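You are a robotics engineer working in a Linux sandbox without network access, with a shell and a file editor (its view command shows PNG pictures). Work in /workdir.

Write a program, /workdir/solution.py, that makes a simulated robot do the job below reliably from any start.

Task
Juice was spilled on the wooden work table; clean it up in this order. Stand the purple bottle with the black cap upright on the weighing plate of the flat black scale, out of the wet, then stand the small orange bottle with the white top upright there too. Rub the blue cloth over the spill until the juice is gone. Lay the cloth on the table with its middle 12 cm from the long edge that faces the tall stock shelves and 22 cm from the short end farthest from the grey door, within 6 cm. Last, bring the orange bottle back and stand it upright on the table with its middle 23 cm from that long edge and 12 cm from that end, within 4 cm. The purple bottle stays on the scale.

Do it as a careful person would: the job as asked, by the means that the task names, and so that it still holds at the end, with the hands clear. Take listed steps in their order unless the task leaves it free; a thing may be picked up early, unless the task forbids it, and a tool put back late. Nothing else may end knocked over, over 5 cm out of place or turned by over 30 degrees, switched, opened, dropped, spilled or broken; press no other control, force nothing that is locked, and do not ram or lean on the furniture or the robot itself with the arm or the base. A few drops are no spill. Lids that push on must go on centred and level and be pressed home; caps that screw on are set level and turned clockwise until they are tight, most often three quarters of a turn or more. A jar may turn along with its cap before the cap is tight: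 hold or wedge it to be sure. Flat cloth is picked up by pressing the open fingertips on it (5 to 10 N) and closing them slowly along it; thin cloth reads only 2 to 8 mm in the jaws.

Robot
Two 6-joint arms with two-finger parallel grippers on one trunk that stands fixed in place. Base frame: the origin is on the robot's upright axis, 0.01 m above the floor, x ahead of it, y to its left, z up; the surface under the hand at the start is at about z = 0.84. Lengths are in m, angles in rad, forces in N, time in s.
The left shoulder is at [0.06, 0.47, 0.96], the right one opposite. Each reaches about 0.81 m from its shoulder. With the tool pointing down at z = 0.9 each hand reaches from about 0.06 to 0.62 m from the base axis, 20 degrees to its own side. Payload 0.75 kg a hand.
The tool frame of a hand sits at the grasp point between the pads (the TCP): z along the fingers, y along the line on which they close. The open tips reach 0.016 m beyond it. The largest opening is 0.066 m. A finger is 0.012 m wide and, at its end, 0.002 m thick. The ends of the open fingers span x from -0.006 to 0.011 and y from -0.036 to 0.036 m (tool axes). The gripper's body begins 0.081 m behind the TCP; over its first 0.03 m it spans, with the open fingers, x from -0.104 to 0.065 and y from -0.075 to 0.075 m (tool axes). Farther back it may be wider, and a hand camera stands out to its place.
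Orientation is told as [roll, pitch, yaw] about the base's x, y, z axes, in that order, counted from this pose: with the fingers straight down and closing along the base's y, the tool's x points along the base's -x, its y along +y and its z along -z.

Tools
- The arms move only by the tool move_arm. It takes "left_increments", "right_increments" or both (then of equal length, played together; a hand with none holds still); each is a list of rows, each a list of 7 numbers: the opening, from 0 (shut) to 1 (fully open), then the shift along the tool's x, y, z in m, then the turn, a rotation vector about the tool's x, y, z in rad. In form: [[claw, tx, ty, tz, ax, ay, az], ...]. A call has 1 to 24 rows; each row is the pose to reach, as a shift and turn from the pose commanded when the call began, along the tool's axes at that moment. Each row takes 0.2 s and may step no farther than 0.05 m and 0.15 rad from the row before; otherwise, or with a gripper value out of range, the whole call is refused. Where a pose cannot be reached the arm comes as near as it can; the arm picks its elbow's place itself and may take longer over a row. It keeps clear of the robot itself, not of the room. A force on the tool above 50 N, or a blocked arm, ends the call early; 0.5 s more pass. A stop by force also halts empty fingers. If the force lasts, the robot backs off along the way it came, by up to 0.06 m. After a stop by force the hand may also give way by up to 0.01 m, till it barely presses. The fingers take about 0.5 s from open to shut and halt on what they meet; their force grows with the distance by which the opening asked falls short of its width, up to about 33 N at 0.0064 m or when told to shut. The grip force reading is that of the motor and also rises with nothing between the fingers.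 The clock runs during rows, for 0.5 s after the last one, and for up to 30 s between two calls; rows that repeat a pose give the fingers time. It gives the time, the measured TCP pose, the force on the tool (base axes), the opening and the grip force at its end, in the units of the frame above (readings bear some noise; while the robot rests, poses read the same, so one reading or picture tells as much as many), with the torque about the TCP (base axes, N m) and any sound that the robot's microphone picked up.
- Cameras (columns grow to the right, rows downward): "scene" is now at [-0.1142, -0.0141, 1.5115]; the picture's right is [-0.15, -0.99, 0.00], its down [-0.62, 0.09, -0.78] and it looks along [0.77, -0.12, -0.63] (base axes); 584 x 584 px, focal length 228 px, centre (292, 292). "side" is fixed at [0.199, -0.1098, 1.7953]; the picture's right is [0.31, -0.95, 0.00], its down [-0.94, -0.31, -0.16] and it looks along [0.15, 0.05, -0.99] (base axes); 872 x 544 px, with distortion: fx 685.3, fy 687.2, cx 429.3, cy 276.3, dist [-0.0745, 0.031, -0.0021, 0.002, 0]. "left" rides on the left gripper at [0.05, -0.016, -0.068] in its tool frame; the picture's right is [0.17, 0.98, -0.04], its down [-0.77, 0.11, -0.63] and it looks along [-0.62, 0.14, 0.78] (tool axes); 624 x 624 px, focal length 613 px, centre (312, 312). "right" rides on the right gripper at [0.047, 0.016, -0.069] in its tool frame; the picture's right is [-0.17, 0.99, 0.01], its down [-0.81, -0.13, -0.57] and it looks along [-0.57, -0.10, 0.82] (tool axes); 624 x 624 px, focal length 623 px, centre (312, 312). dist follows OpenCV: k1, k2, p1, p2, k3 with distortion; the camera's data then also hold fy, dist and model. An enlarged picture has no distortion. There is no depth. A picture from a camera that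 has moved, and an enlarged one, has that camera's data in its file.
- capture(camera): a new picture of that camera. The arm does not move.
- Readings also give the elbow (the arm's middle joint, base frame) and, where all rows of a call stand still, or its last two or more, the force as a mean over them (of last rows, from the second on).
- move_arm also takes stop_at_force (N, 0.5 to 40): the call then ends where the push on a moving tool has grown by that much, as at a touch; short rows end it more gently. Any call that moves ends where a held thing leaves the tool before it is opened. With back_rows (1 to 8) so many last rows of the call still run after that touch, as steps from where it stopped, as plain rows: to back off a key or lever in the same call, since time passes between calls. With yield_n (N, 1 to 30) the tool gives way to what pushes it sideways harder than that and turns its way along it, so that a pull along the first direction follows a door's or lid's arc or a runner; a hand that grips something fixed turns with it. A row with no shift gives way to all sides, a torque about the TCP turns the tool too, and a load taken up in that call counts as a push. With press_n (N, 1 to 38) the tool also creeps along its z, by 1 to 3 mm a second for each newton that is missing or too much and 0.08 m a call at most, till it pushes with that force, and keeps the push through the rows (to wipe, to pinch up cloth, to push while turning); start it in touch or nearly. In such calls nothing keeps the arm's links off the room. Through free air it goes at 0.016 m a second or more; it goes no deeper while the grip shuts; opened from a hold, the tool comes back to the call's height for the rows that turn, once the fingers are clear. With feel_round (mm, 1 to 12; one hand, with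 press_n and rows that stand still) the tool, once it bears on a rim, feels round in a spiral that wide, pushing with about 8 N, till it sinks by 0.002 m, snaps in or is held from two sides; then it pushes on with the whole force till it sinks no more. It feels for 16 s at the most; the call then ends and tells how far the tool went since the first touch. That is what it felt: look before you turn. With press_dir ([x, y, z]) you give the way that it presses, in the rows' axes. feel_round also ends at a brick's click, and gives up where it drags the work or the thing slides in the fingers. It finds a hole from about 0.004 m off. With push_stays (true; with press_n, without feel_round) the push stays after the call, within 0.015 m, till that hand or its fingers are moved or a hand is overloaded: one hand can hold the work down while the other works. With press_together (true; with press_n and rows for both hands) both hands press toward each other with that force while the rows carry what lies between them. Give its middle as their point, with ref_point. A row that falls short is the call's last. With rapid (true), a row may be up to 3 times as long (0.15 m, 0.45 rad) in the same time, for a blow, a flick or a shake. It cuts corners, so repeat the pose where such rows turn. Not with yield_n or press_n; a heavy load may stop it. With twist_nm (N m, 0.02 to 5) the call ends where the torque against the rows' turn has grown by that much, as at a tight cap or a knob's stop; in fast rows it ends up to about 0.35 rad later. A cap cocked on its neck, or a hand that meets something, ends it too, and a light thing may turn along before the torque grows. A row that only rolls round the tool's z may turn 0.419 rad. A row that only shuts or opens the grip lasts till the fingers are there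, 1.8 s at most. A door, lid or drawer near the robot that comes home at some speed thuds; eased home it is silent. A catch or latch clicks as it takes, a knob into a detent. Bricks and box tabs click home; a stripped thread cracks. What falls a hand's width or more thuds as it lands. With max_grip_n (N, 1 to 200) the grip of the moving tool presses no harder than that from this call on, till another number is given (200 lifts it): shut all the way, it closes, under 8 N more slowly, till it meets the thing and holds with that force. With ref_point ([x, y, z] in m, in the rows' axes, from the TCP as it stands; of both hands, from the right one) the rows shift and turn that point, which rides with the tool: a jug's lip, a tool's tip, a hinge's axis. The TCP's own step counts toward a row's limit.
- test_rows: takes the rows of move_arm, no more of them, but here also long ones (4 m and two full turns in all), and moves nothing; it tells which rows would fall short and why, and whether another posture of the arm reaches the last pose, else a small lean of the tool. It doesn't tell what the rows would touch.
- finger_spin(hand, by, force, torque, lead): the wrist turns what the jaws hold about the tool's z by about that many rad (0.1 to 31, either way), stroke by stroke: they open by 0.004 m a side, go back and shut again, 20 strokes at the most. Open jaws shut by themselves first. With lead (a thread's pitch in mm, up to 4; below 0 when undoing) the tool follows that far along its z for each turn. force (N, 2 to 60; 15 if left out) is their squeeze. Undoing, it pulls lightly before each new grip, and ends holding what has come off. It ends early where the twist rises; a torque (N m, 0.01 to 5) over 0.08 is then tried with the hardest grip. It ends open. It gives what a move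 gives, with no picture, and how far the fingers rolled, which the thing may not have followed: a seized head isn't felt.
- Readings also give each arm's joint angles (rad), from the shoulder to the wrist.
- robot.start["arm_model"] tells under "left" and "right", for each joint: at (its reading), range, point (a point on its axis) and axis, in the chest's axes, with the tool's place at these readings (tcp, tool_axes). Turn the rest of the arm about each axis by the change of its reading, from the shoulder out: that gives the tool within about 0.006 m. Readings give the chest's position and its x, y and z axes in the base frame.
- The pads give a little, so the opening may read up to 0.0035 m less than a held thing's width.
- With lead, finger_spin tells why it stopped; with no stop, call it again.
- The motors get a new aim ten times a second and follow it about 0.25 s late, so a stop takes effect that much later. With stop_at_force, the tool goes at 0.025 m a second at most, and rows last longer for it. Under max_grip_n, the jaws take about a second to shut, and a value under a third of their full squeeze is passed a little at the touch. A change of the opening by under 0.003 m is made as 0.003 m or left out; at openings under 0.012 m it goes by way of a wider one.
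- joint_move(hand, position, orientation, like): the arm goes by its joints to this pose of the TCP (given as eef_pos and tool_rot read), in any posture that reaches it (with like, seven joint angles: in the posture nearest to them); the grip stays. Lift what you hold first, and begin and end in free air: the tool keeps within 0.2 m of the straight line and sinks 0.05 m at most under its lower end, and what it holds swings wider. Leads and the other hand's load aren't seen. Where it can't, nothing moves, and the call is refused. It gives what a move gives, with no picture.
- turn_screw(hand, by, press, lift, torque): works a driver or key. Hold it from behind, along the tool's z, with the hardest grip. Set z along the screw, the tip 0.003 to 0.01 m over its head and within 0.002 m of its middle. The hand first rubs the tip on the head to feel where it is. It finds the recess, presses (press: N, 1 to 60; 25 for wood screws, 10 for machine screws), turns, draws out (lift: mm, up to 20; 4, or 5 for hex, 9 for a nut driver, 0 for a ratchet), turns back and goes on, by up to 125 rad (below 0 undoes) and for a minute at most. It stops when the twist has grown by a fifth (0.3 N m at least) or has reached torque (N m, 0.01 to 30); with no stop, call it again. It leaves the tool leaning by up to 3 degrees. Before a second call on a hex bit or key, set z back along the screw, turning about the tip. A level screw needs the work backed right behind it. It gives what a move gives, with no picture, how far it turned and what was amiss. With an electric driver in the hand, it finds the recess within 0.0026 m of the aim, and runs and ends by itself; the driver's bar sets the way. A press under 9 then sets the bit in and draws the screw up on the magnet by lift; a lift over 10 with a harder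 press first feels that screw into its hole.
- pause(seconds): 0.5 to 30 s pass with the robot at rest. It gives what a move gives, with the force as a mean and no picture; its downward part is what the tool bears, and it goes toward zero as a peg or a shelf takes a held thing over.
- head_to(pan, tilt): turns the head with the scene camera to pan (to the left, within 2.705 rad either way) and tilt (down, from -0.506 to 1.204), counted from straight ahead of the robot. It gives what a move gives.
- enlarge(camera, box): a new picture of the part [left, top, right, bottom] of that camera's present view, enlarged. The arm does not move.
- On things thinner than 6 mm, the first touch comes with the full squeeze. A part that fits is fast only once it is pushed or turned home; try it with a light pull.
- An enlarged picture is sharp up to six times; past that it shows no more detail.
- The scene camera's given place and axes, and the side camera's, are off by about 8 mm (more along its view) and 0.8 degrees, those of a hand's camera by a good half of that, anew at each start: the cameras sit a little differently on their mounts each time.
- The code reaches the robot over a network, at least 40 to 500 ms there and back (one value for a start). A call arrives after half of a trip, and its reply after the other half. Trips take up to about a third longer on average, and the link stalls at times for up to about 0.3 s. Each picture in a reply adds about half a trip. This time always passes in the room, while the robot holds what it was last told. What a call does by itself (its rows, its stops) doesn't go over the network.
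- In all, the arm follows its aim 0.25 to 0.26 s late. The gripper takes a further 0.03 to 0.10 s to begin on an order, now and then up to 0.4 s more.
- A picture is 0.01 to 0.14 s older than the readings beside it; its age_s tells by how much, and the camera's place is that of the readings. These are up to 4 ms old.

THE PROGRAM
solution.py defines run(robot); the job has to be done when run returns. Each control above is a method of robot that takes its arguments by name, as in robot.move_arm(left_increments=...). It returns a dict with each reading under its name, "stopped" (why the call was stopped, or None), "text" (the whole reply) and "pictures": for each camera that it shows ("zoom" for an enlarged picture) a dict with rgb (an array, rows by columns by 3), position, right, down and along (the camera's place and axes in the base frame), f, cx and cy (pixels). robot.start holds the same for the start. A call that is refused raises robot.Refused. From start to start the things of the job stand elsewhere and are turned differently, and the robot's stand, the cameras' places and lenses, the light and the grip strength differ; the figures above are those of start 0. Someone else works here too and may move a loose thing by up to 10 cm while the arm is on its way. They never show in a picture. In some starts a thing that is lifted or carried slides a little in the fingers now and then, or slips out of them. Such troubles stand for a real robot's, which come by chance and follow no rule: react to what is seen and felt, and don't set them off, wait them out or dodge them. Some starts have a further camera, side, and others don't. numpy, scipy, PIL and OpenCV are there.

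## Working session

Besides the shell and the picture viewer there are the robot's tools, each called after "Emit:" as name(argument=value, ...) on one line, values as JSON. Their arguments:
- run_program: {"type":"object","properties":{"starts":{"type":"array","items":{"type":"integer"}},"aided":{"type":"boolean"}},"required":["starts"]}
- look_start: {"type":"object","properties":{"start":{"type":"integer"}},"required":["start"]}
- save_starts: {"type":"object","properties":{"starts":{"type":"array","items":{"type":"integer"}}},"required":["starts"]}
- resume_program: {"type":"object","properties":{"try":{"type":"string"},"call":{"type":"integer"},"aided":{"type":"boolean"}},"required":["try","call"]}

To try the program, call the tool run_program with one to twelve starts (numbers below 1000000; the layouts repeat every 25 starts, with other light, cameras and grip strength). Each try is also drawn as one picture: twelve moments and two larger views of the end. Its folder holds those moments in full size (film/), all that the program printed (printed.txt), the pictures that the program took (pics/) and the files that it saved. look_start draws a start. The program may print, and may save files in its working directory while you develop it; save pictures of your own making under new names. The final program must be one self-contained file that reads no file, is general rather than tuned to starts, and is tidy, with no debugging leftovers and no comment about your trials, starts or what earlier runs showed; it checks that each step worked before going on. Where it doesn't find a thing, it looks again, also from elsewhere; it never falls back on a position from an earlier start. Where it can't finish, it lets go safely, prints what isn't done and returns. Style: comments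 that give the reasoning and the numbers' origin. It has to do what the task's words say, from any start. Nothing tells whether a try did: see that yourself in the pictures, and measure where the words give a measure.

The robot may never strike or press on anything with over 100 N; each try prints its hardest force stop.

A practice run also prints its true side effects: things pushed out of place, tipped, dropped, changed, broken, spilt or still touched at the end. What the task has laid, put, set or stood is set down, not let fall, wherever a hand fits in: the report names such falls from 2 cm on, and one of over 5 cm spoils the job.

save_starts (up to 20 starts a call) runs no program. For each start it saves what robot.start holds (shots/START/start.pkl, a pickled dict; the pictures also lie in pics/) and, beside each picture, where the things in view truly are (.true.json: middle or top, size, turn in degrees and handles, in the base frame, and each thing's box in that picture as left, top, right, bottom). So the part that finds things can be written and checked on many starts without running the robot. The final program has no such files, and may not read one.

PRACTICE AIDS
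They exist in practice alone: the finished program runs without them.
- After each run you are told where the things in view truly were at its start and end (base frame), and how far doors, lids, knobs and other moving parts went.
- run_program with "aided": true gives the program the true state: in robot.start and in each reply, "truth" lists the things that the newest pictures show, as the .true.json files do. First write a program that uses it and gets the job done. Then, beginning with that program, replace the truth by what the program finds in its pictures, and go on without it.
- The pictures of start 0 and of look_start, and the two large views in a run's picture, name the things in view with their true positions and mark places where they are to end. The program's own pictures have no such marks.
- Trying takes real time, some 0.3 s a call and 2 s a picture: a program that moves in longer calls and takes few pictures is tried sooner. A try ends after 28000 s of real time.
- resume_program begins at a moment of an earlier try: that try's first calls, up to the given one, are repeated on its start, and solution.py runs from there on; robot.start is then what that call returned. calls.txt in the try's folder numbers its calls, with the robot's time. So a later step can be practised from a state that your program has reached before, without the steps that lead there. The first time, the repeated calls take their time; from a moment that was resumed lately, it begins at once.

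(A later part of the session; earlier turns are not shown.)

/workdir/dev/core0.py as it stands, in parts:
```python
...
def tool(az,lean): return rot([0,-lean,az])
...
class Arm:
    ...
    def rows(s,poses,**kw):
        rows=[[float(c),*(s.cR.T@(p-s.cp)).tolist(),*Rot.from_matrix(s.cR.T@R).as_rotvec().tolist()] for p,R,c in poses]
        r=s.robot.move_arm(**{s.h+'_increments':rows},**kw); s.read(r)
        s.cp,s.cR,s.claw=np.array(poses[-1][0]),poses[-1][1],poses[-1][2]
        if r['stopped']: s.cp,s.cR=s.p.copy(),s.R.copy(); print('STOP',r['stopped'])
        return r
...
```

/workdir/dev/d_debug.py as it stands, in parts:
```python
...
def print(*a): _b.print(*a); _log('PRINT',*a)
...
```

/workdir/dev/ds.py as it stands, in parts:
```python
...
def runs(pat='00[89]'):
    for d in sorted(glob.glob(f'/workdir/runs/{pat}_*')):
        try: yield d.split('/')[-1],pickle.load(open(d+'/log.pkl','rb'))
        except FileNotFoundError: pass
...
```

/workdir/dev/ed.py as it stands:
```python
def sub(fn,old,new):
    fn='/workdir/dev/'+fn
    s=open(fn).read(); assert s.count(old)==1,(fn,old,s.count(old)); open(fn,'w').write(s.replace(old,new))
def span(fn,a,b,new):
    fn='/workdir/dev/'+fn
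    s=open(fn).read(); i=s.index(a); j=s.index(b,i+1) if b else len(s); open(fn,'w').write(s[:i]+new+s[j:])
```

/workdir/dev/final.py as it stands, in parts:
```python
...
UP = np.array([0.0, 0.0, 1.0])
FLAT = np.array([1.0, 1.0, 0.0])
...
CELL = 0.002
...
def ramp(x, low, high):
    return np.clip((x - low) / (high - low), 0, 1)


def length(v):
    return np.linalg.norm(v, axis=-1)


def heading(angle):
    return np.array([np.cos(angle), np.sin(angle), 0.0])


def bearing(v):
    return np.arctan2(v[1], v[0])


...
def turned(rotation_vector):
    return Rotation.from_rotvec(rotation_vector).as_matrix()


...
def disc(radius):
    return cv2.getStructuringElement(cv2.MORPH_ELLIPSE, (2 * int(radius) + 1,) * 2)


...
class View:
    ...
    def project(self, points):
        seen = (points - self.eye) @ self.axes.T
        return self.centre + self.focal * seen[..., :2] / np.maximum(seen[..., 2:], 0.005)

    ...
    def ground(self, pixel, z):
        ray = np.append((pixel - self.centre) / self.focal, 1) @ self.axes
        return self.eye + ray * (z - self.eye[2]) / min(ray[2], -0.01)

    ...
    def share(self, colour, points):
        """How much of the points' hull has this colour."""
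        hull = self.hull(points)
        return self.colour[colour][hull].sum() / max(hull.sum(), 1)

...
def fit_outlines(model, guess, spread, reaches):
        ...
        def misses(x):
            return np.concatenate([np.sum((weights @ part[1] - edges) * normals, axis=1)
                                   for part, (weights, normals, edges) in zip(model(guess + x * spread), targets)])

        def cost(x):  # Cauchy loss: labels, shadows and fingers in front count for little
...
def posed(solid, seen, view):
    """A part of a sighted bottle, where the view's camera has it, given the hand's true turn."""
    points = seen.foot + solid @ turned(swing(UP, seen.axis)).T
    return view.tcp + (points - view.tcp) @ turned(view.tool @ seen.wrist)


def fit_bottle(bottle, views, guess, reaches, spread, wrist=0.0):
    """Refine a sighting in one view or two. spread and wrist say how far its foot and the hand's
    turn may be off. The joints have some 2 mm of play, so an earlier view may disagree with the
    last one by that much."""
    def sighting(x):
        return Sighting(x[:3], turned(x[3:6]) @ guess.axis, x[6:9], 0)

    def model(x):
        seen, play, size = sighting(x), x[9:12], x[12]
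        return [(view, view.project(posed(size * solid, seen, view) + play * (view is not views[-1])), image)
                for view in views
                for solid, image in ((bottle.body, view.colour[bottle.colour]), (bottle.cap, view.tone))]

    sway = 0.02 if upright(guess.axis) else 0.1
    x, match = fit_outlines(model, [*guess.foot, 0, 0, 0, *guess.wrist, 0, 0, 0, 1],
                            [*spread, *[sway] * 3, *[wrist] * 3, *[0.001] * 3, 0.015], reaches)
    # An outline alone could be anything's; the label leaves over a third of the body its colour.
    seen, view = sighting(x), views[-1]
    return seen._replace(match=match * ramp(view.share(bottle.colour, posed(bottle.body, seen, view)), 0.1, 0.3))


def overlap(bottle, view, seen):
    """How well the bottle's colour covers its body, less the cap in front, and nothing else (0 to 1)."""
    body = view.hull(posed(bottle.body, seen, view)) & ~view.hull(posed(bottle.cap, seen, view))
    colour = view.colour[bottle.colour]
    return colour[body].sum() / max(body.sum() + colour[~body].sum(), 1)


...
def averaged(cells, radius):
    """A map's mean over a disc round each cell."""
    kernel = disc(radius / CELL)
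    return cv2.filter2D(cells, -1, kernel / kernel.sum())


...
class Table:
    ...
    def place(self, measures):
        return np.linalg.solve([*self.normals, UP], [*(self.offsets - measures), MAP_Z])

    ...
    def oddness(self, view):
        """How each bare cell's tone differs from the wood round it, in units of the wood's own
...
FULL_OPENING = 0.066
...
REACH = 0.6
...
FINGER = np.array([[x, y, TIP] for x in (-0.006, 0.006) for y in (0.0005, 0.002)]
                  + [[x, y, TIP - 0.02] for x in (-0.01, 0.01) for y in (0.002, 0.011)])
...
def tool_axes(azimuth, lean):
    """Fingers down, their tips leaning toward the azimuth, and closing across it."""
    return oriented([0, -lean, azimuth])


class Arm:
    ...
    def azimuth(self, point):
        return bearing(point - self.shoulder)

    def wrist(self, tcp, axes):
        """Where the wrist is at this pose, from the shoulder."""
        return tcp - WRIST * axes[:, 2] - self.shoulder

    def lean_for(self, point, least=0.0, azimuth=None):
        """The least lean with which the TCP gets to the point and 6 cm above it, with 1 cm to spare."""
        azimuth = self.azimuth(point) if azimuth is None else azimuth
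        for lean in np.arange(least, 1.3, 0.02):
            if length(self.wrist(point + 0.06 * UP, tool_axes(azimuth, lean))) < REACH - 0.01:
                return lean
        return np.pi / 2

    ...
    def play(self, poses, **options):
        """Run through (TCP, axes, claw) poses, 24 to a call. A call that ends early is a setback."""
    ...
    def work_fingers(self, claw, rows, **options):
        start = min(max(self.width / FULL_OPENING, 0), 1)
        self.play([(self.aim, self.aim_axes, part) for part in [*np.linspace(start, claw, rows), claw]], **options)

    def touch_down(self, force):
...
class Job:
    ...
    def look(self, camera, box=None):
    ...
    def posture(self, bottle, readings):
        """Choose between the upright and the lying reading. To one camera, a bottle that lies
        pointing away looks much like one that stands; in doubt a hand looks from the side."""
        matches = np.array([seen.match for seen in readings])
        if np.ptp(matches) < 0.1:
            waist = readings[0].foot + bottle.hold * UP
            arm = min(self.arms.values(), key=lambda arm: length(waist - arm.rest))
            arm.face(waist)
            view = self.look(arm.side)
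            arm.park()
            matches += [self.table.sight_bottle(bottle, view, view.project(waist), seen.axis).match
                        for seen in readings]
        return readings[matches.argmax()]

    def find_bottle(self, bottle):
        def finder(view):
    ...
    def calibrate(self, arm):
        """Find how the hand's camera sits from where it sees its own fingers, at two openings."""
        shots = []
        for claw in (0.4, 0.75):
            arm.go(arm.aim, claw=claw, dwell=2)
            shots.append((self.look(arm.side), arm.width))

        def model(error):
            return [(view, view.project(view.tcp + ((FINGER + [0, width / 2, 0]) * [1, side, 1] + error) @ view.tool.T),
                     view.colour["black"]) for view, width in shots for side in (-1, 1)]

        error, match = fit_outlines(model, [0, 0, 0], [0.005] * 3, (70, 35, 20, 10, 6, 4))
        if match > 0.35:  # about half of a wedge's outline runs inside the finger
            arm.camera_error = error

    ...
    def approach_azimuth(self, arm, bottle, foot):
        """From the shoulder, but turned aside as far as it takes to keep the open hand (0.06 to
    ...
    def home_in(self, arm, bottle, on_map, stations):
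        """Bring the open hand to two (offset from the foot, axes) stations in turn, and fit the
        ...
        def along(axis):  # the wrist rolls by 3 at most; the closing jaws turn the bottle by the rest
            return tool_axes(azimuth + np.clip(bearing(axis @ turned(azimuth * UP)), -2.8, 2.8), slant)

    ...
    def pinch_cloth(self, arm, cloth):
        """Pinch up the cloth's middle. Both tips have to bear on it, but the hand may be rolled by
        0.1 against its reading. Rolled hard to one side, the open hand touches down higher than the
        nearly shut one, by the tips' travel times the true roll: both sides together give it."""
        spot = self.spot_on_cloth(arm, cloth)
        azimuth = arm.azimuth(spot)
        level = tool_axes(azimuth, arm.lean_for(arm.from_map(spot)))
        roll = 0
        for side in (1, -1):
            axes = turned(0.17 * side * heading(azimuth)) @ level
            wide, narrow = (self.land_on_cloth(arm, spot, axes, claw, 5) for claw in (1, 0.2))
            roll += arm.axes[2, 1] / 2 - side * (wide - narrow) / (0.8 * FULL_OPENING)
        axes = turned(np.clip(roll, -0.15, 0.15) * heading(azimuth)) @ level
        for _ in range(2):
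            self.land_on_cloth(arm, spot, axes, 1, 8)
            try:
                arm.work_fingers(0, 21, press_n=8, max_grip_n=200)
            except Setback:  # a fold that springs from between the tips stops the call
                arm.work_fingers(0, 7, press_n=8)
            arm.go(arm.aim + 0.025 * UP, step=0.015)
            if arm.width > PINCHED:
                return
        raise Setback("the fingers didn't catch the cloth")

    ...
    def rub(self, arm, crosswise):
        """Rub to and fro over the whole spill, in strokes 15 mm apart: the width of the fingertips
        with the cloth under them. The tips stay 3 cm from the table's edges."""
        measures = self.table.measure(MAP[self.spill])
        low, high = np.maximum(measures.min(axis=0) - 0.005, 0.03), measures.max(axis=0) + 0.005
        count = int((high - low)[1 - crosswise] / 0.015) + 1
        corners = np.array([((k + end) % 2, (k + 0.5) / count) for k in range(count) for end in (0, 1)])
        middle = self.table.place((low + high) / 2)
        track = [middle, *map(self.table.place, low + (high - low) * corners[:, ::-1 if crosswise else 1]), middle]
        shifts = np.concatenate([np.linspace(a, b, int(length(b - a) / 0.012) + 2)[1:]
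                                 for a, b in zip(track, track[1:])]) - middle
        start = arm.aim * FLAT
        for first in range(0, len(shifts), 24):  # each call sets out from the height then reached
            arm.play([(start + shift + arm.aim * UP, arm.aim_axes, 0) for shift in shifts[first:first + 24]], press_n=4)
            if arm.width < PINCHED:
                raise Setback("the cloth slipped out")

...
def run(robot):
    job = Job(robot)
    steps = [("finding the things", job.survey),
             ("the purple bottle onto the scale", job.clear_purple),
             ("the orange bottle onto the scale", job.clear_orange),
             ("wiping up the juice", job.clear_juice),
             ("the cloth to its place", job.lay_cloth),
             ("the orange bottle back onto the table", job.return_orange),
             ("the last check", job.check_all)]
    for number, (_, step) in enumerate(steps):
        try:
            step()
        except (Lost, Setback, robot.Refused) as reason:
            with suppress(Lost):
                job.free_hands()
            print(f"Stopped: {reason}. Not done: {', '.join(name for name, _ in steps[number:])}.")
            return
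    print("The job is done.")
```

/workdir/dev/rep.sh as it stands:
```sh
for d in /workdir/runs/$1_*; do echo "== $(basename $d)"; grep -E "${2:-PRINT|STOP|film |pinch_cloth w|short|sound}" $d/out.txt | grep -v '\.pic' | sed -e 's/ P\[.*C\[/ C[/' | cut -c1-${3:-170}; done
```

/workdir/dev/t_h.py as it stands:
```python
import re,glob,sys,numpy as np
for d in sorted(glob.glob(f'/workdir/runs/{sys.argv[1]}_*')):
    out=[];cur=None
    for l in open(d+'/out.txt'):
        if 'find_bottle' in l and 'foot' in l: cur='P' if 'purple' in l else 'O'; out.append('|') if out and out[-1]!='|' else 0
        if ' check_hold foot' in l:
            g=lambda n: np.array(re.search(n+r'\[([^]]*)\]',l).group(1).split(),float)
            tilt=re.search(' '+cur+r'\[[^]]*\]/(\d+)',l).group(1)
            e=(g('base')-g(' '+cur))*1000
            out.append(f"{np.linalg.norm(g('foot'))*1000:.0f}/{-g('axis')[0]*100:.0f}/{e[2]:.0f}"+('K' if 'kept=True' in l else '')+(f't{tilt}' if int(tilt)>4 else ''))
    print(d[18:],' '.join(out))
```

Emit:
run_program(starts=[29,33,35,36,38,51], aided=true)

```text
start 29: the program ran to its end; ended at 450 s after 283 calls; force stops 0; side effects: none; picture: runs/017_start29/film.png
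truly, at the start (base frame, m): talc bottle middle [0.281, 0.047, 0.905], turned -82.0 degrees; table scale pan top [0.389, -0.267, 0.865], turned -179.0 degrees; guest shampoo bottle middle [0.337, 0.287, 0.884], turned 142.0 degrees; blue cleaning cloth middle [0.54, -0.028, 0.848], its own corners [[0.616, 0.048, 0.848], [0.469, 0.048, 0.848], [0.465, -0.099, 0.848], [0.613, -0.099, 0.848]], 100% lying open; work table top [1.207, 0.188, 0.847], turned -178.0 degrees; talc cap middle [0.281, 0.047, 0.957], turned -82.0 degrees; guest shampoo flip top middle [0.337, 0.288, 0.925], turned to -0.0 degrees (shut 0.0, open 150.0); table scale tare button middle [0.332, -0.164, 0.866], slid to -0.0 (shut 0.0, open 0.002); table scale middle [0.388, -0.249, 0.856], turned -179.0 degrees
truly, at the end (base frame, m): talc bottle middle [0.4, -0.29, 0.923], turned -118.0 degrees; table scale pan top [0.389, -0.267, 0.865], turned -179.0 degrees; guest shampoo bottle middle [0.383, 0.081, 0.884], turned 113.0 degrees; blue cleaning cloth middle [0.472, 0.203, 0.854], its own corners [[0.546, 0.209, 0.848], [0.491, 0.257, 0.848], [0.416, 0.226, 0.848], [0.437, 0.125, 0.863]], 56% lying open; work table top [1.207, 0.188, 0.847], turned -178.0 degrees; talc cap middle [0.4, -0.29, 0.975], turned -118.0 degrees; table scale middle [0.388, -0.249, 0.856], turned -179.0 degrees; table scale tare button middle [0.332, -0.164, 0.866], slid to -0.0 (shut 0.0, open 0.002); guest shampoo flip top middle [0.384, 0.082, 0.925], turned to -0.0 degrees (shut 0.0, open 150.0)
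truly, parts that move: guest shampoo flip top turns from 0 (shut) to 150 (open) degrees: -0 at the start, -0 to -0 on the way, -0 at the end; table scale tare button slides from 0 (shut) to 2 (open) mm: -0 at the start, -0 to -0 on the way, -0 at the end; water softener tap turns from 0 (shut) to 90 (open) degrees: 0 at the start, 0 to 0 on the way, 0 at the end; plasters drawer slides from 0 (shut) to 272 (open) mm: 0 at the start, 0 to 0 on the way, 0 at the end
Trying again: the purple bottle has been moved
Trying again: the orange bottle has been moved
The job is done.

start 33: the program ran to its end; ended at 350 s after 264 calls; force stops 0; side effects: none; picture: runs/017_start33/film.png
truly, at the start (base frame, m): talc bottle middle [0.298, 0.043, 0.903], turned 2.0 degrees; table scale pan top [0.38, -0.247, 0.863], turned 180.0 degrees; guest shampoo bottle middle [0.385, 0.248, 0.881], turned 65.0 degrees; blue cleaning cloth middle [0.541, -0.024, 0.845], its own corners [[0.621, 0.047, 0.845], [0.474, 0.055, 0.845], [0.462, -0.092, 0.845], [0.61, -0.1, 0.845]], 100% lying open; work table top [1.218, 0.156, 0.845], turned 178.0 degrees; talc cap middle [0.298, 0.043, 0.955], turned 2.0 degrees; table scale tare button middle [0.325, -0.143, 0.864], slid to -0.0 (shut 0.0, open 0.002); guest shampoo flip top middle [0.386, 0.248, 0.923], turned to -0.0 degrees (shut 0.0, open 150.0); table scale middle [0.38, -0.229, 0.854], turned 180.0 degrees
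truly, at the end (base frame, m): talc bottle middle [0.401, -0.272, 0.921], turned -34.0 degrees; table scale pan top [0.38, -0.247, 0.863], turned 180.0 degrees; guest shampoo bottle middle [0.389, 0.088, 0.881], turned 42.0 degrees; blue cleaning cloth middle [0.472, 0.197, 0.85], its own corners [[0.514, 0.258, 0.845], [0.415, 0.242, 0.845], [0.399, 0.174, 0.847], [0.537, 0.13, 0.845]], 67% lying open; work table top [1.218, 0.156, 0.845], turned 178.0 degrees; talc cap middle [0.401, -0.272, 0.973], turned -34.0 degrees; table scale middle [0.38, -0.229, 0.854], turned 180.0 degrees; table scale tare button middle [0.325, -0.143, 0.864], slid to -0.0 (shut 0.0, open 0.002); guest shampoo flip top middle [0.39, 0.087, 0.923], turned to -0.0 degrees (shut 0.0, open 150.0)
truly, parts that move: table scale tare button slides from 0 (shut) to 2 (open) mm: -0 at the start, -0 to -0 on the way, -0 at the end; guest shampoo flip top turns from 0 (shut) to 150 (open) degrees: -0 at the start, -0 to -0 on the way, -0 at the end; water softener tap turns from 0 (shut) to 90 (open) degrees: 0 at the start, 0 to 0 on the way, 0 at the end; plasters drawer slides from 0 (shut) to 272 (open) mm: 0 at the start, 0 to 0 on the way, 0 at the end
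Trying again: the purple bottle has been moved
Trying again: the orange bottle has been moved
The job is done.

start 35: the program ran to its end; ended at 337 s after 253 calls; force stops 0; side effects: none; picture: runs/017_start35/film.png
truly, at the start (base frame, m): talc bottle middle [0.43, -0.112, 0.915], turned 107.0 degrees; table scale pan top [0.436, -0.295, 0.875], turned -172.0 degrees; guest shampoo bottle middle [0.367, 0.247, 0.894], turned 110.0 degrees; blue cleaning cloth middle [0.563, -0.042, 0.858], its own corners [[0.639, 0.034, 0.858], [0.491, 0.032, 0.858], [0.49, -0.115, 0.858], [0.637, -0.113, 0.858]], 100% lying open; work table top [1.227, 0.184, 0.857], turned -178.0 degrees; guest shampoo flip top middle [0.368, 0.248, 0.936], turned to -0.0 degrees (shut 0.0, open 150.0); talc cap middle [0.43, -0.112, 0.967], turned 107.0 degrees; table scale tare button middle [0.367, -0.2, 0.876], slid to -0.0 (shut 0.0, open 0.002)
truly, at the end (base frame, m): talc bottle middle [0.463, -0.316, 0.933], turned 85.0 degrees; table scale pan top [0.436, -0.295, 0.875], turned -172.0 degrees; guest shampoo bottle middle [0.402, 0.064, 0.894], turned 94.0 degrees; blue cleaning cloth middle [0.479, 0.173, 0.865], its own corners [[0.502, 0.158, 0.858], [0.483, 0.228, 0.858], [0.41, 0.161, 0.858], [0.535, 0.116, 0.858]], 48% lying open; work table top [1.227, 0.184, 0.857], turned -178.0 degrees; talc cap middle [0.463, -0.316, 0.985], turned 85.0 degrees; table scale middle [0.433, -0.277, 0.866], turned -172.0 degrees; table scale tare button middle [0.367, -0.2, 0.876], slid to -0.0 (shut 0.0, open 0.002); guest shampoo flip top middle [0.403, 0.064, 0.936], turned to -0.0 degrees (shut 0.0, open 150.0)
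truly, parts that move: guest shampoo flip top turns from 0 (shut) to 150 (open) degrees: -0 at the start, -0 to -0 on the way, -0 at the end; table scale tare button slides from 0 (shut) to 2 (open) mm: -0 at the start, -0 to -0 on the way, -0 at the end; water softener tap turns from 0 (shut) to 90 (open) degrees: 0 at the start, 0 to 0 on the way, 0 at the end; plasters drawer slides from 0 (shut) to 272 (open) mm: 0 at the start, 0 to 0 on the way, 0 at the end
Trying again: the purple bottle has been moved
Trying again: the orange bottle isn't where it was
The job is done.

start 36: the program ran to its end; ended at 384 s after 278 calls; force stops 0; side effects: none; picture: runs/017_start36/film.png
truly, at the start (base frame, m): talc bottle middle [0.284, 0.021, 0.904], turned 17.0 degrees; table scale pan top [0.403, -0.228, 0.864], turned -175.0 degrees; guest shampoo bottle middle [0.338, 0.225, 0.883], turned -22.0 degrees; blue cleaning cloth middle [0.536, 0.003, 0.847], its own corners [[0.609, 0.081, 0.847], [0.462, 0.075, 0.847], [0.464, -0.072, 0.847], [0.612, -0.066, 0.847]], 100% lying open; work table top [1.193, 0.248, 0.846], turned -176.0 degrees; talc cap middle [0.284, 0.021, 0.956], turned 17.0 degrees; table scale tare button middle [0.34, -0.129, 0.865], slid to -0.0 (shut 0.0, open 0.002); guest shampoo flip top middle [0.337, 0.224, 0.924], turned to -0.0 degrees (shut 0.0, open 150.0); table scale middle [0.402, -0.21, 0.855], turned -175.0 degrees
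truly, at the end (base frame, m): talc bottle middle [0.433, -0.25, 0.922], turned -19.0 degrees; table scale pan top [0.403, -0.228, 0.864], turned -175.0 degrees; guest shampoo bottle middle [0.373, 0.093, 0.883], turned -37.0 degrees; blue cleaning cloth middle [0.463, 0.21, 0.85], its own corners [[0.516, 0.284, 0.858], [0.419, 0.211, 0.847], [0.381, 0.176, 0.847], [0.523, 0.142, 0.847]], 72% lying open; work table top [1.193, 0.248, 0.846], turned -176.0 degrees; talc cap middle [0.433, -0.25, 0.974], turned -19.0 degrees; table scale middle [0.402, -0.21, 0.855], turned -175.0 degrees; table scale tare button middle [0.34, -0.129, 0.865], slid to -0.0 (shut 0.0, open 0.002); guest shampoo flip top middle [0.372, 0.092, 0.924], turned to -0.0 degrees (shut 0.0, open 150.0)
truly, parts that move: table scale tare button slides from 0 (shut) to 2 (open) mm: -0 at the start, -0 to -0 on the way, -0 at the end; guest shampoo flip top turns from 0 (shut) to 150 (open) degrees: -0 at the start, -0 to -0 on the way, -0 at the end; plasters drawer slides from 0 (shut) to 272 (open) mm: 0 at the start, 0 to 0 on the way, 0 at the end; water softener tap turns from 0 (shut) to 90 (open) degrees: 0 at the start, 0 to 0 on the way, 0 at the end
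Trying again: the purple bottle has been moved
Trying again: the orange bottle isn't where it was
Trying again: the cloth has been moved
The job is done.

start 38: the program ran to its end; ended at 423 s after 286 calls; force stops 0; side effects: none; picture: runs/017_start38/film.png
truly, at the start (base frame, m): talc bottle middle [0.455, -0.103, 0.906], turned -161.0 degrees; table scale pan top [0.414, -0.281, 0.866], turned 176.0 degrees; guest shampoo bottle middle [0.435, 0.216, 0.885], turned -127.0 degrees; blue cleaning cloth middle [0.574, -0.064, 0.849], its own corners [[0.66, 0.0, 0.849], [0.514, 0.02, 0.849], [0.491, -0.126, 0.849], [0.637, -0.145, 0.849]], 100% lying open; work table top [1.264, 0.063, 0.848], turned 174.0 degrees; talc cap middle [0.455, -0.103, 0.958], turned -161.0 degrees; table scale tare button middle [0.366, -0.174, 0.867], slid to -0.0 (shut 0.0, open 0.002); table scale middle [0.415, -0.263, 0.857], turned 176.0 degrees; guest shampoo flip top middle [0.434, 0.217, 0.926], turned to -0.0 degrees (shut 0.0, open 150.0); water softener tap middle [0.754, -0.269, 1.083], turned to 0.0 degrees (shut 0.0, open 90.0)
truly, at the end (base frame, m): talc bottle middle [0.437, -0.31, 0.924], turned 179.0 degrees; table scale pan top [0.414, -0.281, 0.866], turned 176.0 degrees; guest shampoo bottle middle [0.431, 0.067, 0.885], turned -151.0 degrees; blue cleaning cloth middle [0.545, 0.171, 0.851], its own corners [[0.648, 0.159, 0.849], [0.535, 0.252, 0.849], [0.467, 0.212, 0.849], [0.524, 0.082, 0.849]], 88% lying open; work table top [1.264, 0.063, 0.848], turned 174.0 degrees; talc cap middle [0.437, -0.31, 0.976], turned 179.0 degrees; table scale middle [0.415, -0.263, 0.857], turned 176.0 degrees; table scale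 tare button middle [0.366, -0.174, 0.867], slid to -0.0 (shut 0.0, open 0.002); guest shampoo flip top middle [0.43, 0.068, 0.926], turned to -0.0 degrees (shut 0.0, open 150.0)
truly, parts that move: table scale tare button slides from 0 (shut) to 2 (open) mm: -0 at the start, -0 to -0 on the way, -0 at the end; guest shampoo flip top turns from 0 (shut) to 150 (open) degrees: -0 at the start, -0 to -0 on the way, -0 at the end; water softener tap turns from 0 (shut) to 90 (open) degrees: 0 at the start, 0 to 0 on the way, 0 at the end; plasters drawer slides from 0 (shut) to 272 (open) mm: 0 at the start, 0 to 0 on the way, 0 at the end
Trying again: the purple bottle isn't where it was
Trying again: the orange bottle has been moved
The job is done.

start 51: the program ran to its end; ended at 447 s after 296 calls; force stops 0; side effects: none; picture: runs/017_start51/film.png
truly, at the start (base frame, m): talc bottle middle [0.366, -0.054, 0.903], turned -100.0 degrees; table scale pan top [0.426, -0.276, 0.863], turned 172.0 degrees; guest shampoo bottle middle [0.408, 0.224, 0.882], turned 63.0 degrees; blue cleaning cloth middle [0.594, -0.065, 0.846], its own corners [[0.679, 0.001, 0.846], [0.532, 0.018, 0.846], [0.512, -0.127, 0.846], [0.658, -0.145, 0.846]], 100% lying open; work table top [1.281, 0.073, 0.845], turned 175.0 degrees; talc cap middle [0.366, -0.054, 0.955], turned -100.0 degrees; guest shampoo flip top middle [0.409, 0.223, 0.924], turned to -0.0 degrees (shut 0.0, open 150.0); table scale tare button middle [0.386, -0.166, 0.864], slid to -0.0 (shut 0.0, open 0.002); table scale middle [0.428, -0.258, 0.854], turned 172.0 degrees
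truly, at the end (base frame, m): talc bottle middle [0.444, -0.305, 0.921], turned -128.0 degrees; table scale pan top [0.426, -0.276, 0.863], turned 172.0 degrees; guest shampoo bottle middle [0.451, 0.05, 0.882], turned 44.0 degrees; blue cleaning cloth middle [0.553, 0.162, 0.848], its own corners [[0.642, 0.157, 0.846], [0.532, 0.219, 0.846], [0.477, 0.181, 0.846], [0.536, 0.087, 0.846]], 64% lying open; work table top [1.281, 0.073, 0.845], turned 175.0 degrees; talc cap middle [0.444, -0.305, 0.973], turned -128.0 degrees; table scale middle [0.428, -0.258, 0.854], turned 172.0 degrees; table scale tare button middle [0.386, -0.166, 0.864], slid to -0.0 (shut 0.0, open 0.002)
truly, parts that move: guest shampoo flip top turns from 0 (shut) to 150 (open) degrees: -0 at the start, -0 to -0 on the way, -0 at the end; table scale tare button slides from 0 (shut) to 2 (open) mm: -0 at the start, -0 to -0 on the way, -0 at the end; plasters drawer slides from 0 (shut) to 272 (open) mm: 0 at the start, 0 to 0 on the way, 0 at the end; water softener tap turns from 0 (shut) to 90 (open) degrees: 0 at the start, 0 to 0 on the way, 0 at the end
Trying again: the purple bottle has been moved
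Trying again: the orange bottle isn't where it was
The job is done.
```

```bash
cd /workdir/dev && ls ../runs/017_start29 ../runs/017_start29/film; sh rep.sh 017 'PRINT|STOP|film |short|sound' 130; python3 t_h.py 017
cat > meas.py <<'EOF'
import sys,ds,numpy as np
import final as F
np.set_printoptions(precision=3,suppress=True)
for name,L in ds.runs(sys.argv[1]):
    T=L[-1]['truth']; t=T['work table']
    ex=F.heading(np.radians(t['turn' if 'turn' in t else 'yaw']+180)); ey=np.cross(ex,F.UP)
    c=np.array(t['top'])-0.95*ex-0.14*ey
    m=lambda n: np.array([ey,ex])@(np.array(T[n]['centre'])-c)
    p=T['table scale pan']; a=np.radians(p['turn' if 'turn' in p else 'yaw'])
    print(name,'cloth',m('blue cleaning cloth')-F.CLOTH_PLACE,'orange',m('guest shampoo bottle')-F.BOTTLE_PLACE,'purple',((np.array(T['talc bottle']['centre'])-p['top'])@F.turned(a*F.UP))[:2])
EOF
python3 meas.py 017
```

```text
../runs/017_start29:
calls.txt
film
film.png
log.pkl
out.txt
pics
printed.txt
solution.py

../runs/017_start29/film:
00_0s.png
01_23s.png
02_45s.png
03_67s.png
04_90s.png
05_112s.png
06_155s.png
07_195s.png
08_246s.png
09_306s.png
10_383s.png
11_450s.png
== 017_start29
  22.3 PRINT stale purple [ 0.056 -0.021  0.   ]
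  33.9 PRINT Trying again: the purple bottle has been moved
  56.5 PRINT stale scale [ 0.012 -0.089  0.   ]
  99.9 PRINT stale orange [0.023 0.011 0.   ]
 110.6 PRINT Trying again: the orange bottle has been moved
 237.7 PRINT stale cloth [-0.013  0.022  0.   ]
 283.1 .mv l work_fingers<pinch_cloth<wipe 22 [0.502 0.003 0.868] w 0.0067  C[0.533 -0.021]/0.81 STOP stopped in row 19 (left hand
 345.3 film 2.8 C[0.387 0.167]/0.83
 450.2 PRINT The job is done.
== 017_start33
   8.7 PRINT stale purple [ 0.003 -0.025  0.   ]
  21.0 PRINT Trying again: the purple bottle has been moved
  39.1 PRINT stale scale [0.023 0.055 0.   ]
  65.9 PRINT stale orange [-0.036  0.018  0.   ]
  77.0 PRINT Trying again: the orange bottle has been moved
 161.8 PRINT stale cloth [0.055 0.024 0.   ]
 281.4 film 2.6 C[0.385 0.216]/0.41
 348.3 PRINT The job is done.
== 017_start35
   8.4 PRINT stale purple [-0.014  0.058  0.   ]
  20.1 PRINT Trying again: the purple bottle has been moved
  36.4 PRINT stale scale [ 0.009 -0.09   0.   ]
  56.5 PRINT stale orange [ 0.083 -0.035  0.   ]
  68.0 PRINT Trying again: the orange bottle isn't where it was
 143.4 PRINT stale cloth [-0.018 -0.017  0.   ]
 262.1 film 2.8 C[0.402 0.179]/0.4
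 337.0 PRINT The job is done.
== 017_start36
  18.9 PRINT stale purple [0.025 0.003 0.   ]
  28.5 PRINT Trying again: the purple bottle has been moved
  47.1 PRINT stale scale [-0.022  0.011  0.   ]
  81.2 PRINT stale orange [ 0.086 -0.027  0.   ]
  90.1 PRINT Trying again: the orange bottle isn't where it was
 183.0 PRINT stale cloth [-0.006 -0.09   0.   ]
 189.5 PRINT Trying again: the cloth has been moved
 293.6 film 2.7 C[0.385 0.209]/0.57
 383.5 PRINT The job is done.
== 017_start38
  17.8 PRINT stale purple [0.064 0.063 0.   ]
  29.2 PRINT Trying again: the purple bottle isn't where it was
  49.0 PRINT stale scale [ 0.084 -0.032  0.   ]
  82.0 PRINT stale orange [-0.007  0.039  0.   ]
  91.2 PRINT Trying again: the orange bottle has been moved
 193.7 PRINT stale cloth [-0.036 -0.048  0.   ]
 274.4 .mv l work_fingers<pinch_cloth<wipe 22 [ 0.479 -0.012  0.869] w 0.0129  C[0.488 -0.016]/0.8 STOP stopped in row 18 (left ha
 338.6 film 2.1 C[0.447 0.176]/0.71
 423.0 PRINT The job is done.
== 017_start51
  20.7 PRINT stale purple [-0.008 -0.059  0.   ]
  30.9 PRINT Trying again: the purple bottle has been moved
  57.0 PRINT stale scale [-0.023  0.009  0.   ]
  93.5 PRINT stale orange [ 0.074 -0.051  0.   ]
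 104.0 PRINT Trying again: the orange bottle isn't where it was
 215.1 PRINT stale cloth [-0.025  0.005  0.   ]
 296.3 .mv l work_fingers<pinch_cloth<wipe 22 [ 0.46  -0.014  0.863] w 0.0445  C[0.474 -0.014]/0.82 STOP stopped in row 7 (left ha
 360.1 film 2.4 C[0.462 0.175]/0.46
 446.7 PRINT The job is done.
start29 55/6/2K 58/6/1 58/6/0K 58/6/0K 58/6/0K | 28/36/-3K 28/36/-4K 28/36/-4K 28/36/-5K | 31/32/1K 35/32/2t5 35/32/1Kt6 | 28/34/-4K 28/34/-3K 28/34/1K 28/34/2Kt5 28/34/3Kt5 |
start33 65/8/-2K 65/8/-2K 65/8/-2K 65/8/-3K 65/8/-3K | 31/32/0K 31/32/1K 31/32/0K 31/32/1K | 31/32/3K 31/32/3K 31/32/3K | 30/38/2K 30/38/3K 30/38/3K 30/38/4K |
start35 58/9/2K 58/9/3K 58/9/2K | 31/34/-1K 31/34/-1K 31/34/-2K 31/34/0K | 31/33/3K 31/33/3K 31/33/3K 31/33/3K | 30/35/3K 30/35/2K 30/35/2K 30/35/3K 30/35/3K |
start36 57/9/-4K 57/9/-2K 57/9/-2K 57/9/-1K | 31/34/-2K 31/34/-3K 31/34/-4K | 32/34/-5K 32/34/-3K 32/34/-2K 32/34/-1K | 31/39/-1K 31/39/-2K 31/39/-4K 31/39/-5K |
start38 57/10/-1K 57/10/0K 57/10/0K | 31/34/1K 31/34/1K 31/34/2K 31/34/2K | 31/33/-3K 31/33/-2K 31/33/-1K 31/33/-1K | 28/39/-1K 28/39/-1K 28/39/-1K 28/39/-2K 28/39/-3K |
start51 56/9/-6K 56/9/-5K 56/9/-5K 56/9/-6K | 32/33/-2K 32/33/-2K 32/33/-2K 32/33/-1K | 31/33/-1K 31/33/-3K 31/33/-4K | 28/36/-4K 28/36/-4K 28/36/-4K 28/36/-2K |
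017_start29 cloth [-0.021 -0.004] orange [-0.012  0.003] purple [-0.011  0.023]
017_start33 cloth [ 0.005 -0.017] orange [0.007 0.004] purple [-0.021  0.025]
017_start35 cloth [ 0.005 -0.018] orange [0.001 0.001] purple [-0.024  0.025]
017_start36 cloth [ 0.007 -0.001] orange [0.007 0.001] purple [-0.028  0.025]
017_start38 cloth [-0.012  0.004] orange [-0.007  0.001] purple [-0.025  0.027]
017_start51 cloth [-0.005 -0.003] orange [0.005 0.005] purple [-0.022  0.026]
```

View /workdir/runs/017_start29/film.png

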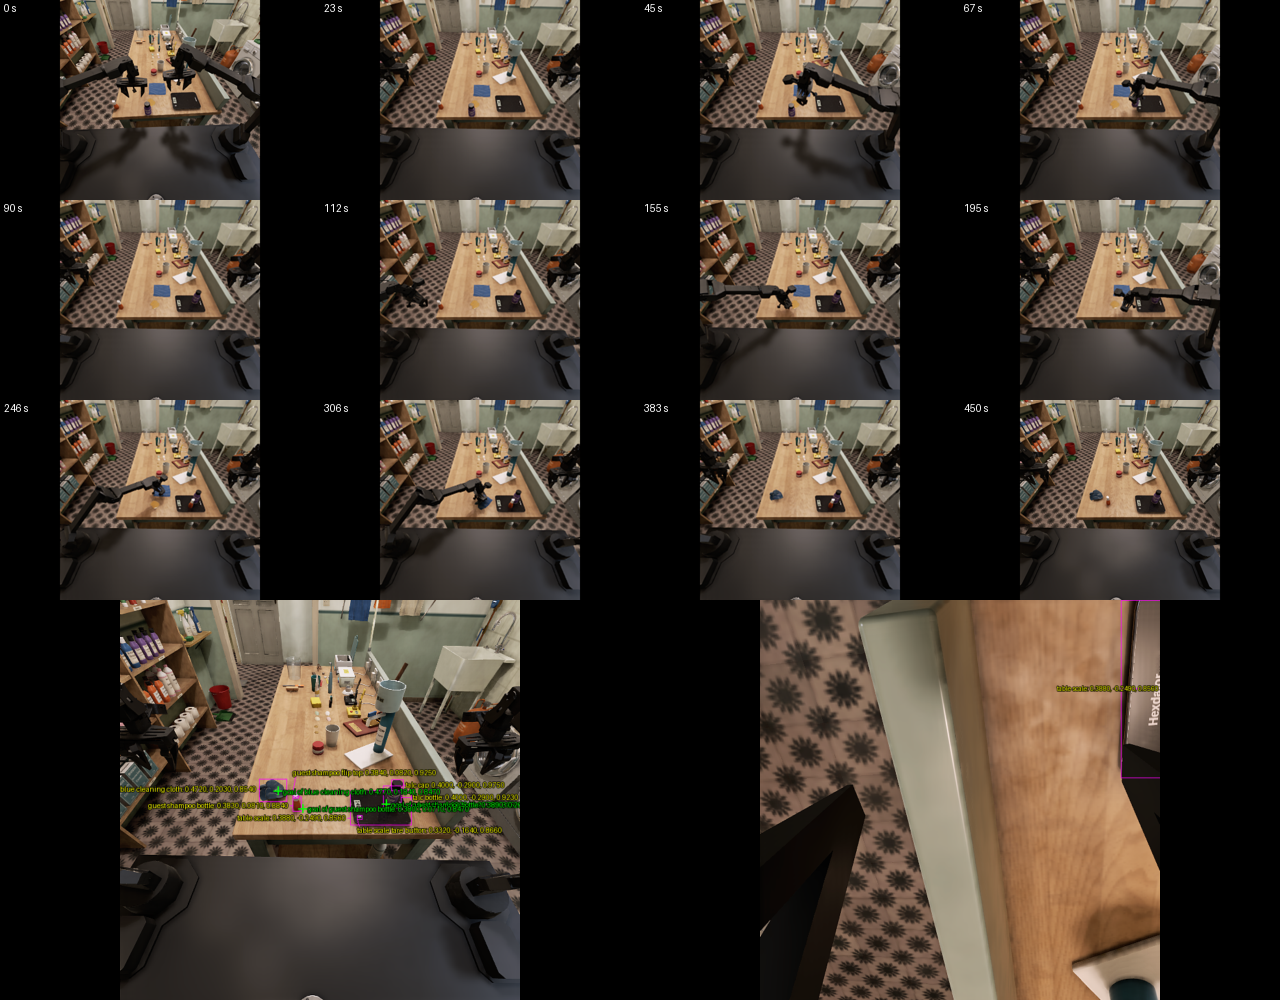

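```bash
cd /workdir/dev && awk 'length>110 {print FILENAME":"FNR": "length": "$0}' a_vision.py b_arm.py c_job.py
```

```text
a_vision.py:234: 115:                                    for part, (weights, normals, edges) in zip(model(guess + x * spread), targets)])
a_vision.py:268: 113:     return seen._replace(match=match * ramp(view.share(bottle.colour, posed(bottle.body, seen, view)), 0.1, 0.3))
a_vision.py:294: 113:     return guess._replace(foot=guess.foot + view.ground(pixels.reshape(-1, 2)[score.argmax()], waist[2]) - waist)
a_vision.py:386: 121:             allowed, angles = length(cells - self.scale) < 0.12, bearing(self.scale_axes[0]) + np.arange(-0.7, 0.71, 0.1)
a_vision.py:407: 118:         if self.scale is None and view.share("black", middle + end) > view.share("black", middle + end * [-1, -1, 1]):
b_arm.py:74: 113:         return tcp - max(length(wrist * FLAT) - np.sqrt(REACH ** 2 - wrist[2] ** 2), 0) * heading(bearing(wrist))
b_arm.py:129: 115:         self.play([(self.aim, self.aim_axes, part) for part in [*np.linspace(start, claw, rows), claw]], **options)
c_job.py:130: 120:             return [(view, view.project(view.tcp + ((FINGER + [0, width / 2, 0]) * [1, side, 1] + error) @ view.tool.T),
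c_job.py:204: 114:             return overlap(bottle, view, hold._replace(foot=arm.tcp + arm.axes @ foot, axis=arm.axes @ hold.axis))
c_job.py:263: 112:                                     self.approach_azimuth(arm, bottle, foot)) for foot in (on_map.foot, goal()))
c_job.py:303: 118:         seen, view = self.home_in(arm, bottle, on_map, [(bottle.hold * on_map.axis - back * sight, along(on_map.axis))
c_job.py:402: 111:         axes = tool_axes(arm.azimuth(spot), arm.lean_for(spot + 0.05 * heading(arm.azimuth(spot)) - 0.03 * UP))
c_job.py:415: 115:         track = [middle, *map(self.table.place, low + (high - low) * corners[:, ::-1 if crosswise else 1]), middle]
c_job.py:420: 120:             arm.play([(start + shift + arm.aim * UP, arm.aim_axes, 0) for shift in shifts[first:first + 24]], press_n=4)
c_job.py:427: 111:         return averaged(self.table.oddness(view), 0.01)[ndimage.binary_dilation(self.spill, disc(0.01 / CELL))]
c_job.py:433: 115:         arm = min(self.arms.values(), key=lambda arm: length(middle - arm.shoulder) + length(place - arm.shoulder))
```

```bash
cd /workdir/dev && python3 - <<'EOF'
from ed import *
A,B,C='a_vision.py','b_arm.py','c_job.py'
sub(A,'''            return np.concatenate([np.sum((weights @ part[1] - edges) * normals, axis=1)
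                                   for part, (weights, normals, edges) in zip(model(guess + x * spread), targets)])
''','''            parts = model(guess + x * spread)
            return np.concatenate([np.sum((weights @ pixels - edges) * normals, axis=1)
                                   for (_, pixels, _), (weights, normals, edges) in zip(parts, targets)])
''')
sub(A,'''    # An outline alone could be anything's; the label leaves over a third of the body its colour.
    seen, view = sighting(x), views[-1]
    return seen._replace(match=match * ramp(view.share(bottle.colour, posed(bottle.body, seen, view)), 0.1, 0.3))
''','''    # An outline alone could be anything's; the label leaves over a third of the body its colour.
    coloured = views[-1].share(bottle.colour, posed(bottle.body, sighting(x), views[-1]))
    return sighting(x)._replace(match=match * ramp(coloured, 0.1, 0.3))
''')
sub(A,'''    return guess._replace(foot=guess.foot + view.ground(pixels.reshape(-1, 2)[score.argmax()], waist[2]) - waist)
''','''    found = view.ground(pixels.reshape(-1, 2)[score.argmax()], waist[2])
    return guess._replace(foot=guess.foot + found - waist)
''')
sub(A,'''            allowed, angles = length(cells - self.scale) < 0.12, bearing(self.scale_axes[0]) + np.arange(-0.7, 0.71, 0.1)
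''','''            allowed = length(cells - self.scale) < 0.12
            angles = bearing(self.scale_axes[0]) + np.arange(-0.7, 0.71, 0.1)
''')
sub(A,'''        if self.scale is None and view.share("black", middle + end) > view.share("black", middle + end * [-1, -1, 1]):
''','''        this_end, other_end = (view.share("black", middle + end * [way, way, 1]) for way in (1, -1))
        if self.scale is None and this_end > other_end:
''')
sub(B,'''        return tcp - max(length(wrist * FLAT) - np.sqrt(REACH ** 2 - wrist[2] ** 2), 0) * heading(bearing(wrist))
''','''        excess = length(wrist * FLAT) - np.sqrt(REACH ** 2 - wrist[2] ** 2)
        return tcp - max(excess, 0) * heading(bearing(wrist))
''')
sub(B,'''        start = min(max(self.width / FULL_OPENING, 0), 1)
        self.play([(self.aim, self.aim_axes, part) for part in [*np.linspace(start, claw, rows), claw]], **options)
''','''        """Open or shut the resting hand gradually, over so many rows."""
        openings = [*np.linspace(np.clip(self.width / FULL_OPENING, 0, 1), claw, rows), claw]
        self.play([(self.aim, self.aim_axes, opening) for opening in openings], **options)
''')
sub(C,'''            shots.append((self.look(arm.side), arm.width))

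        def model(error):
            return [(view, view.project(view.tcp + ((FINGER + [0, width / 2, 0]) * [1, side, 1] + error) @ view.tool.T),
                     view.colour["black"]) for view, width in shots for side in (-1, 1)]
''','''            view = self.look(arm.side)
            shots += [(view, (FINGER + [0, arm.width / 2, 0]) * [1, side, 1]) for side in (-1, 1)]

        def model(error):
            return [(view, view.project(view.tcp + (finger + error) @ view.tool.T), view.colour["black"])
                    for view, finger in shots]
''')
sub(C,'''            return overlap(bottle, view, hold._replace(foot=arm.tcp + arm.axes @ foot, axis=arm.axes @ hold.axis))
''','''            seen = hold._replace(foot=arm.tcp + arm.axes @ foot, axis=arm.axes @ hold.axis)
            return overlap(bottle, view, seen)
''')
sub(C,'''                                    self.approach_azimuth(arm, bottle, foot)) for foot in (on_map.foot, goal()))
''','''                                    self.approach_azimuth(arm, bottle, foot))
                       for foot in (on_map.foot, goal()))
''')
sub(C,'''        seen, view = self.home_in(arm, bottle, on_map, [(bottle.hold * on_map.axis - back * sight, along(on_map.axis))
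                                                        for back in (0.12, 0.07)])
''','''        stations = [(bottle.hold * on_map.axis - back * sight, along(on_map.axis)) for back in (0.12, 0.07)]
        seen, view = self.home_in(arm, bottle, on_map, stations)
''')
sub(C,'''        axes = tool_axes(arm.azimuth(spot), arm.lean_for(spot + 0.05 * heading(arm.azimuth(spot)) - 0.03 * UP))
''','''        azimuth = arm.azimuth(spot)
        # The lean has to do for rubbing 5 cm farther out, though not for lifting there.
        axes = tool_axes(azimuth, arm.lean_for(spot + 0.05 * heading(azimuth) - 0.03 * UP))
''')
sub(C,'''        middle = self.table.place((low + high) / 2)
        track = [middle, *map(self.table.place, low + (high - low) * corners[:, ::-1 if crosswise else 1]), middle]
''','''        if crosswise:
            corners = corners[:, ::-1]
        middle = self.table.place((low + high) / 2)
        track = [middle, *map(self.table.place, low + (high - low) * corners), middle]
''')
sub(C,'''            arm.play([(start + shift + arm.aim * UP, arm.aim_axes, 0) for shift in shifts[first:first + 24]], press_n=4)
''','''            points = start + shifts[first:first + 24] + arm.aim * UP
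            arm.play([(point, arm.aim_axes, 0) for point in points], press_n=4)
''')
sub(C,'''        return averaged(self.table.oddness(view), 0.01)[ndimage.binary_dilation(self.spill, disc(0.01 / CELL))]
''','''        wiped = ndimage.binary_dilation(self.spill, disc(0.01 / CELL))
        return averaged(self.table.oddness(view), 0.01)[wiped]
''')
sub(C,'''key=lambda arm: length(middle - arm.shoulder) + length(place - arm.shoulder))''','''key=lambda arm: length([middle, place] - arm.shoulder).sum())''')
sub(C,'''        except (Lost, Setback, robot.Refused) as reason:
''','''        except Exception as reason:  # whatever it is, nothing may stay in the hands
''')
EOF
sh build.sh d_debug.py; awk 'length>108 {print FILENAME":"FNR": "length": "$0}' final.py; wc final.py
```

```text
final.py:179: 109:         mask = cv2.morphologyEx((self.colour[bottle.colour] > 0.6).astype(np.uint8), cv2.MORPH_OPEN, disc(1))
final.py:260: 109:         return [(view, view.project(posed(size * solid, seen, view) + play * (view is not views[-1])), image)
final.py:378: 109:         return self.area & view.shows(view.project(MAP)) & (light > -0.35) & (red < 0.6) & (blue - red < 0.4)
final.py:409: 110:         end = np.array([[a, b, SCALE_TOP] for a in (0.065, 0.1) for b in (-0.04, 0.04)]) @ turned(x[2] * UP).T
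final.py:1001: 110:         if claw >= 0.5 and self.look(arm.side).share("blue", arm.from_map(spot) + lathe([(0, 0.012)])) < 0.25:
 1209  7424 61157 final.py
```

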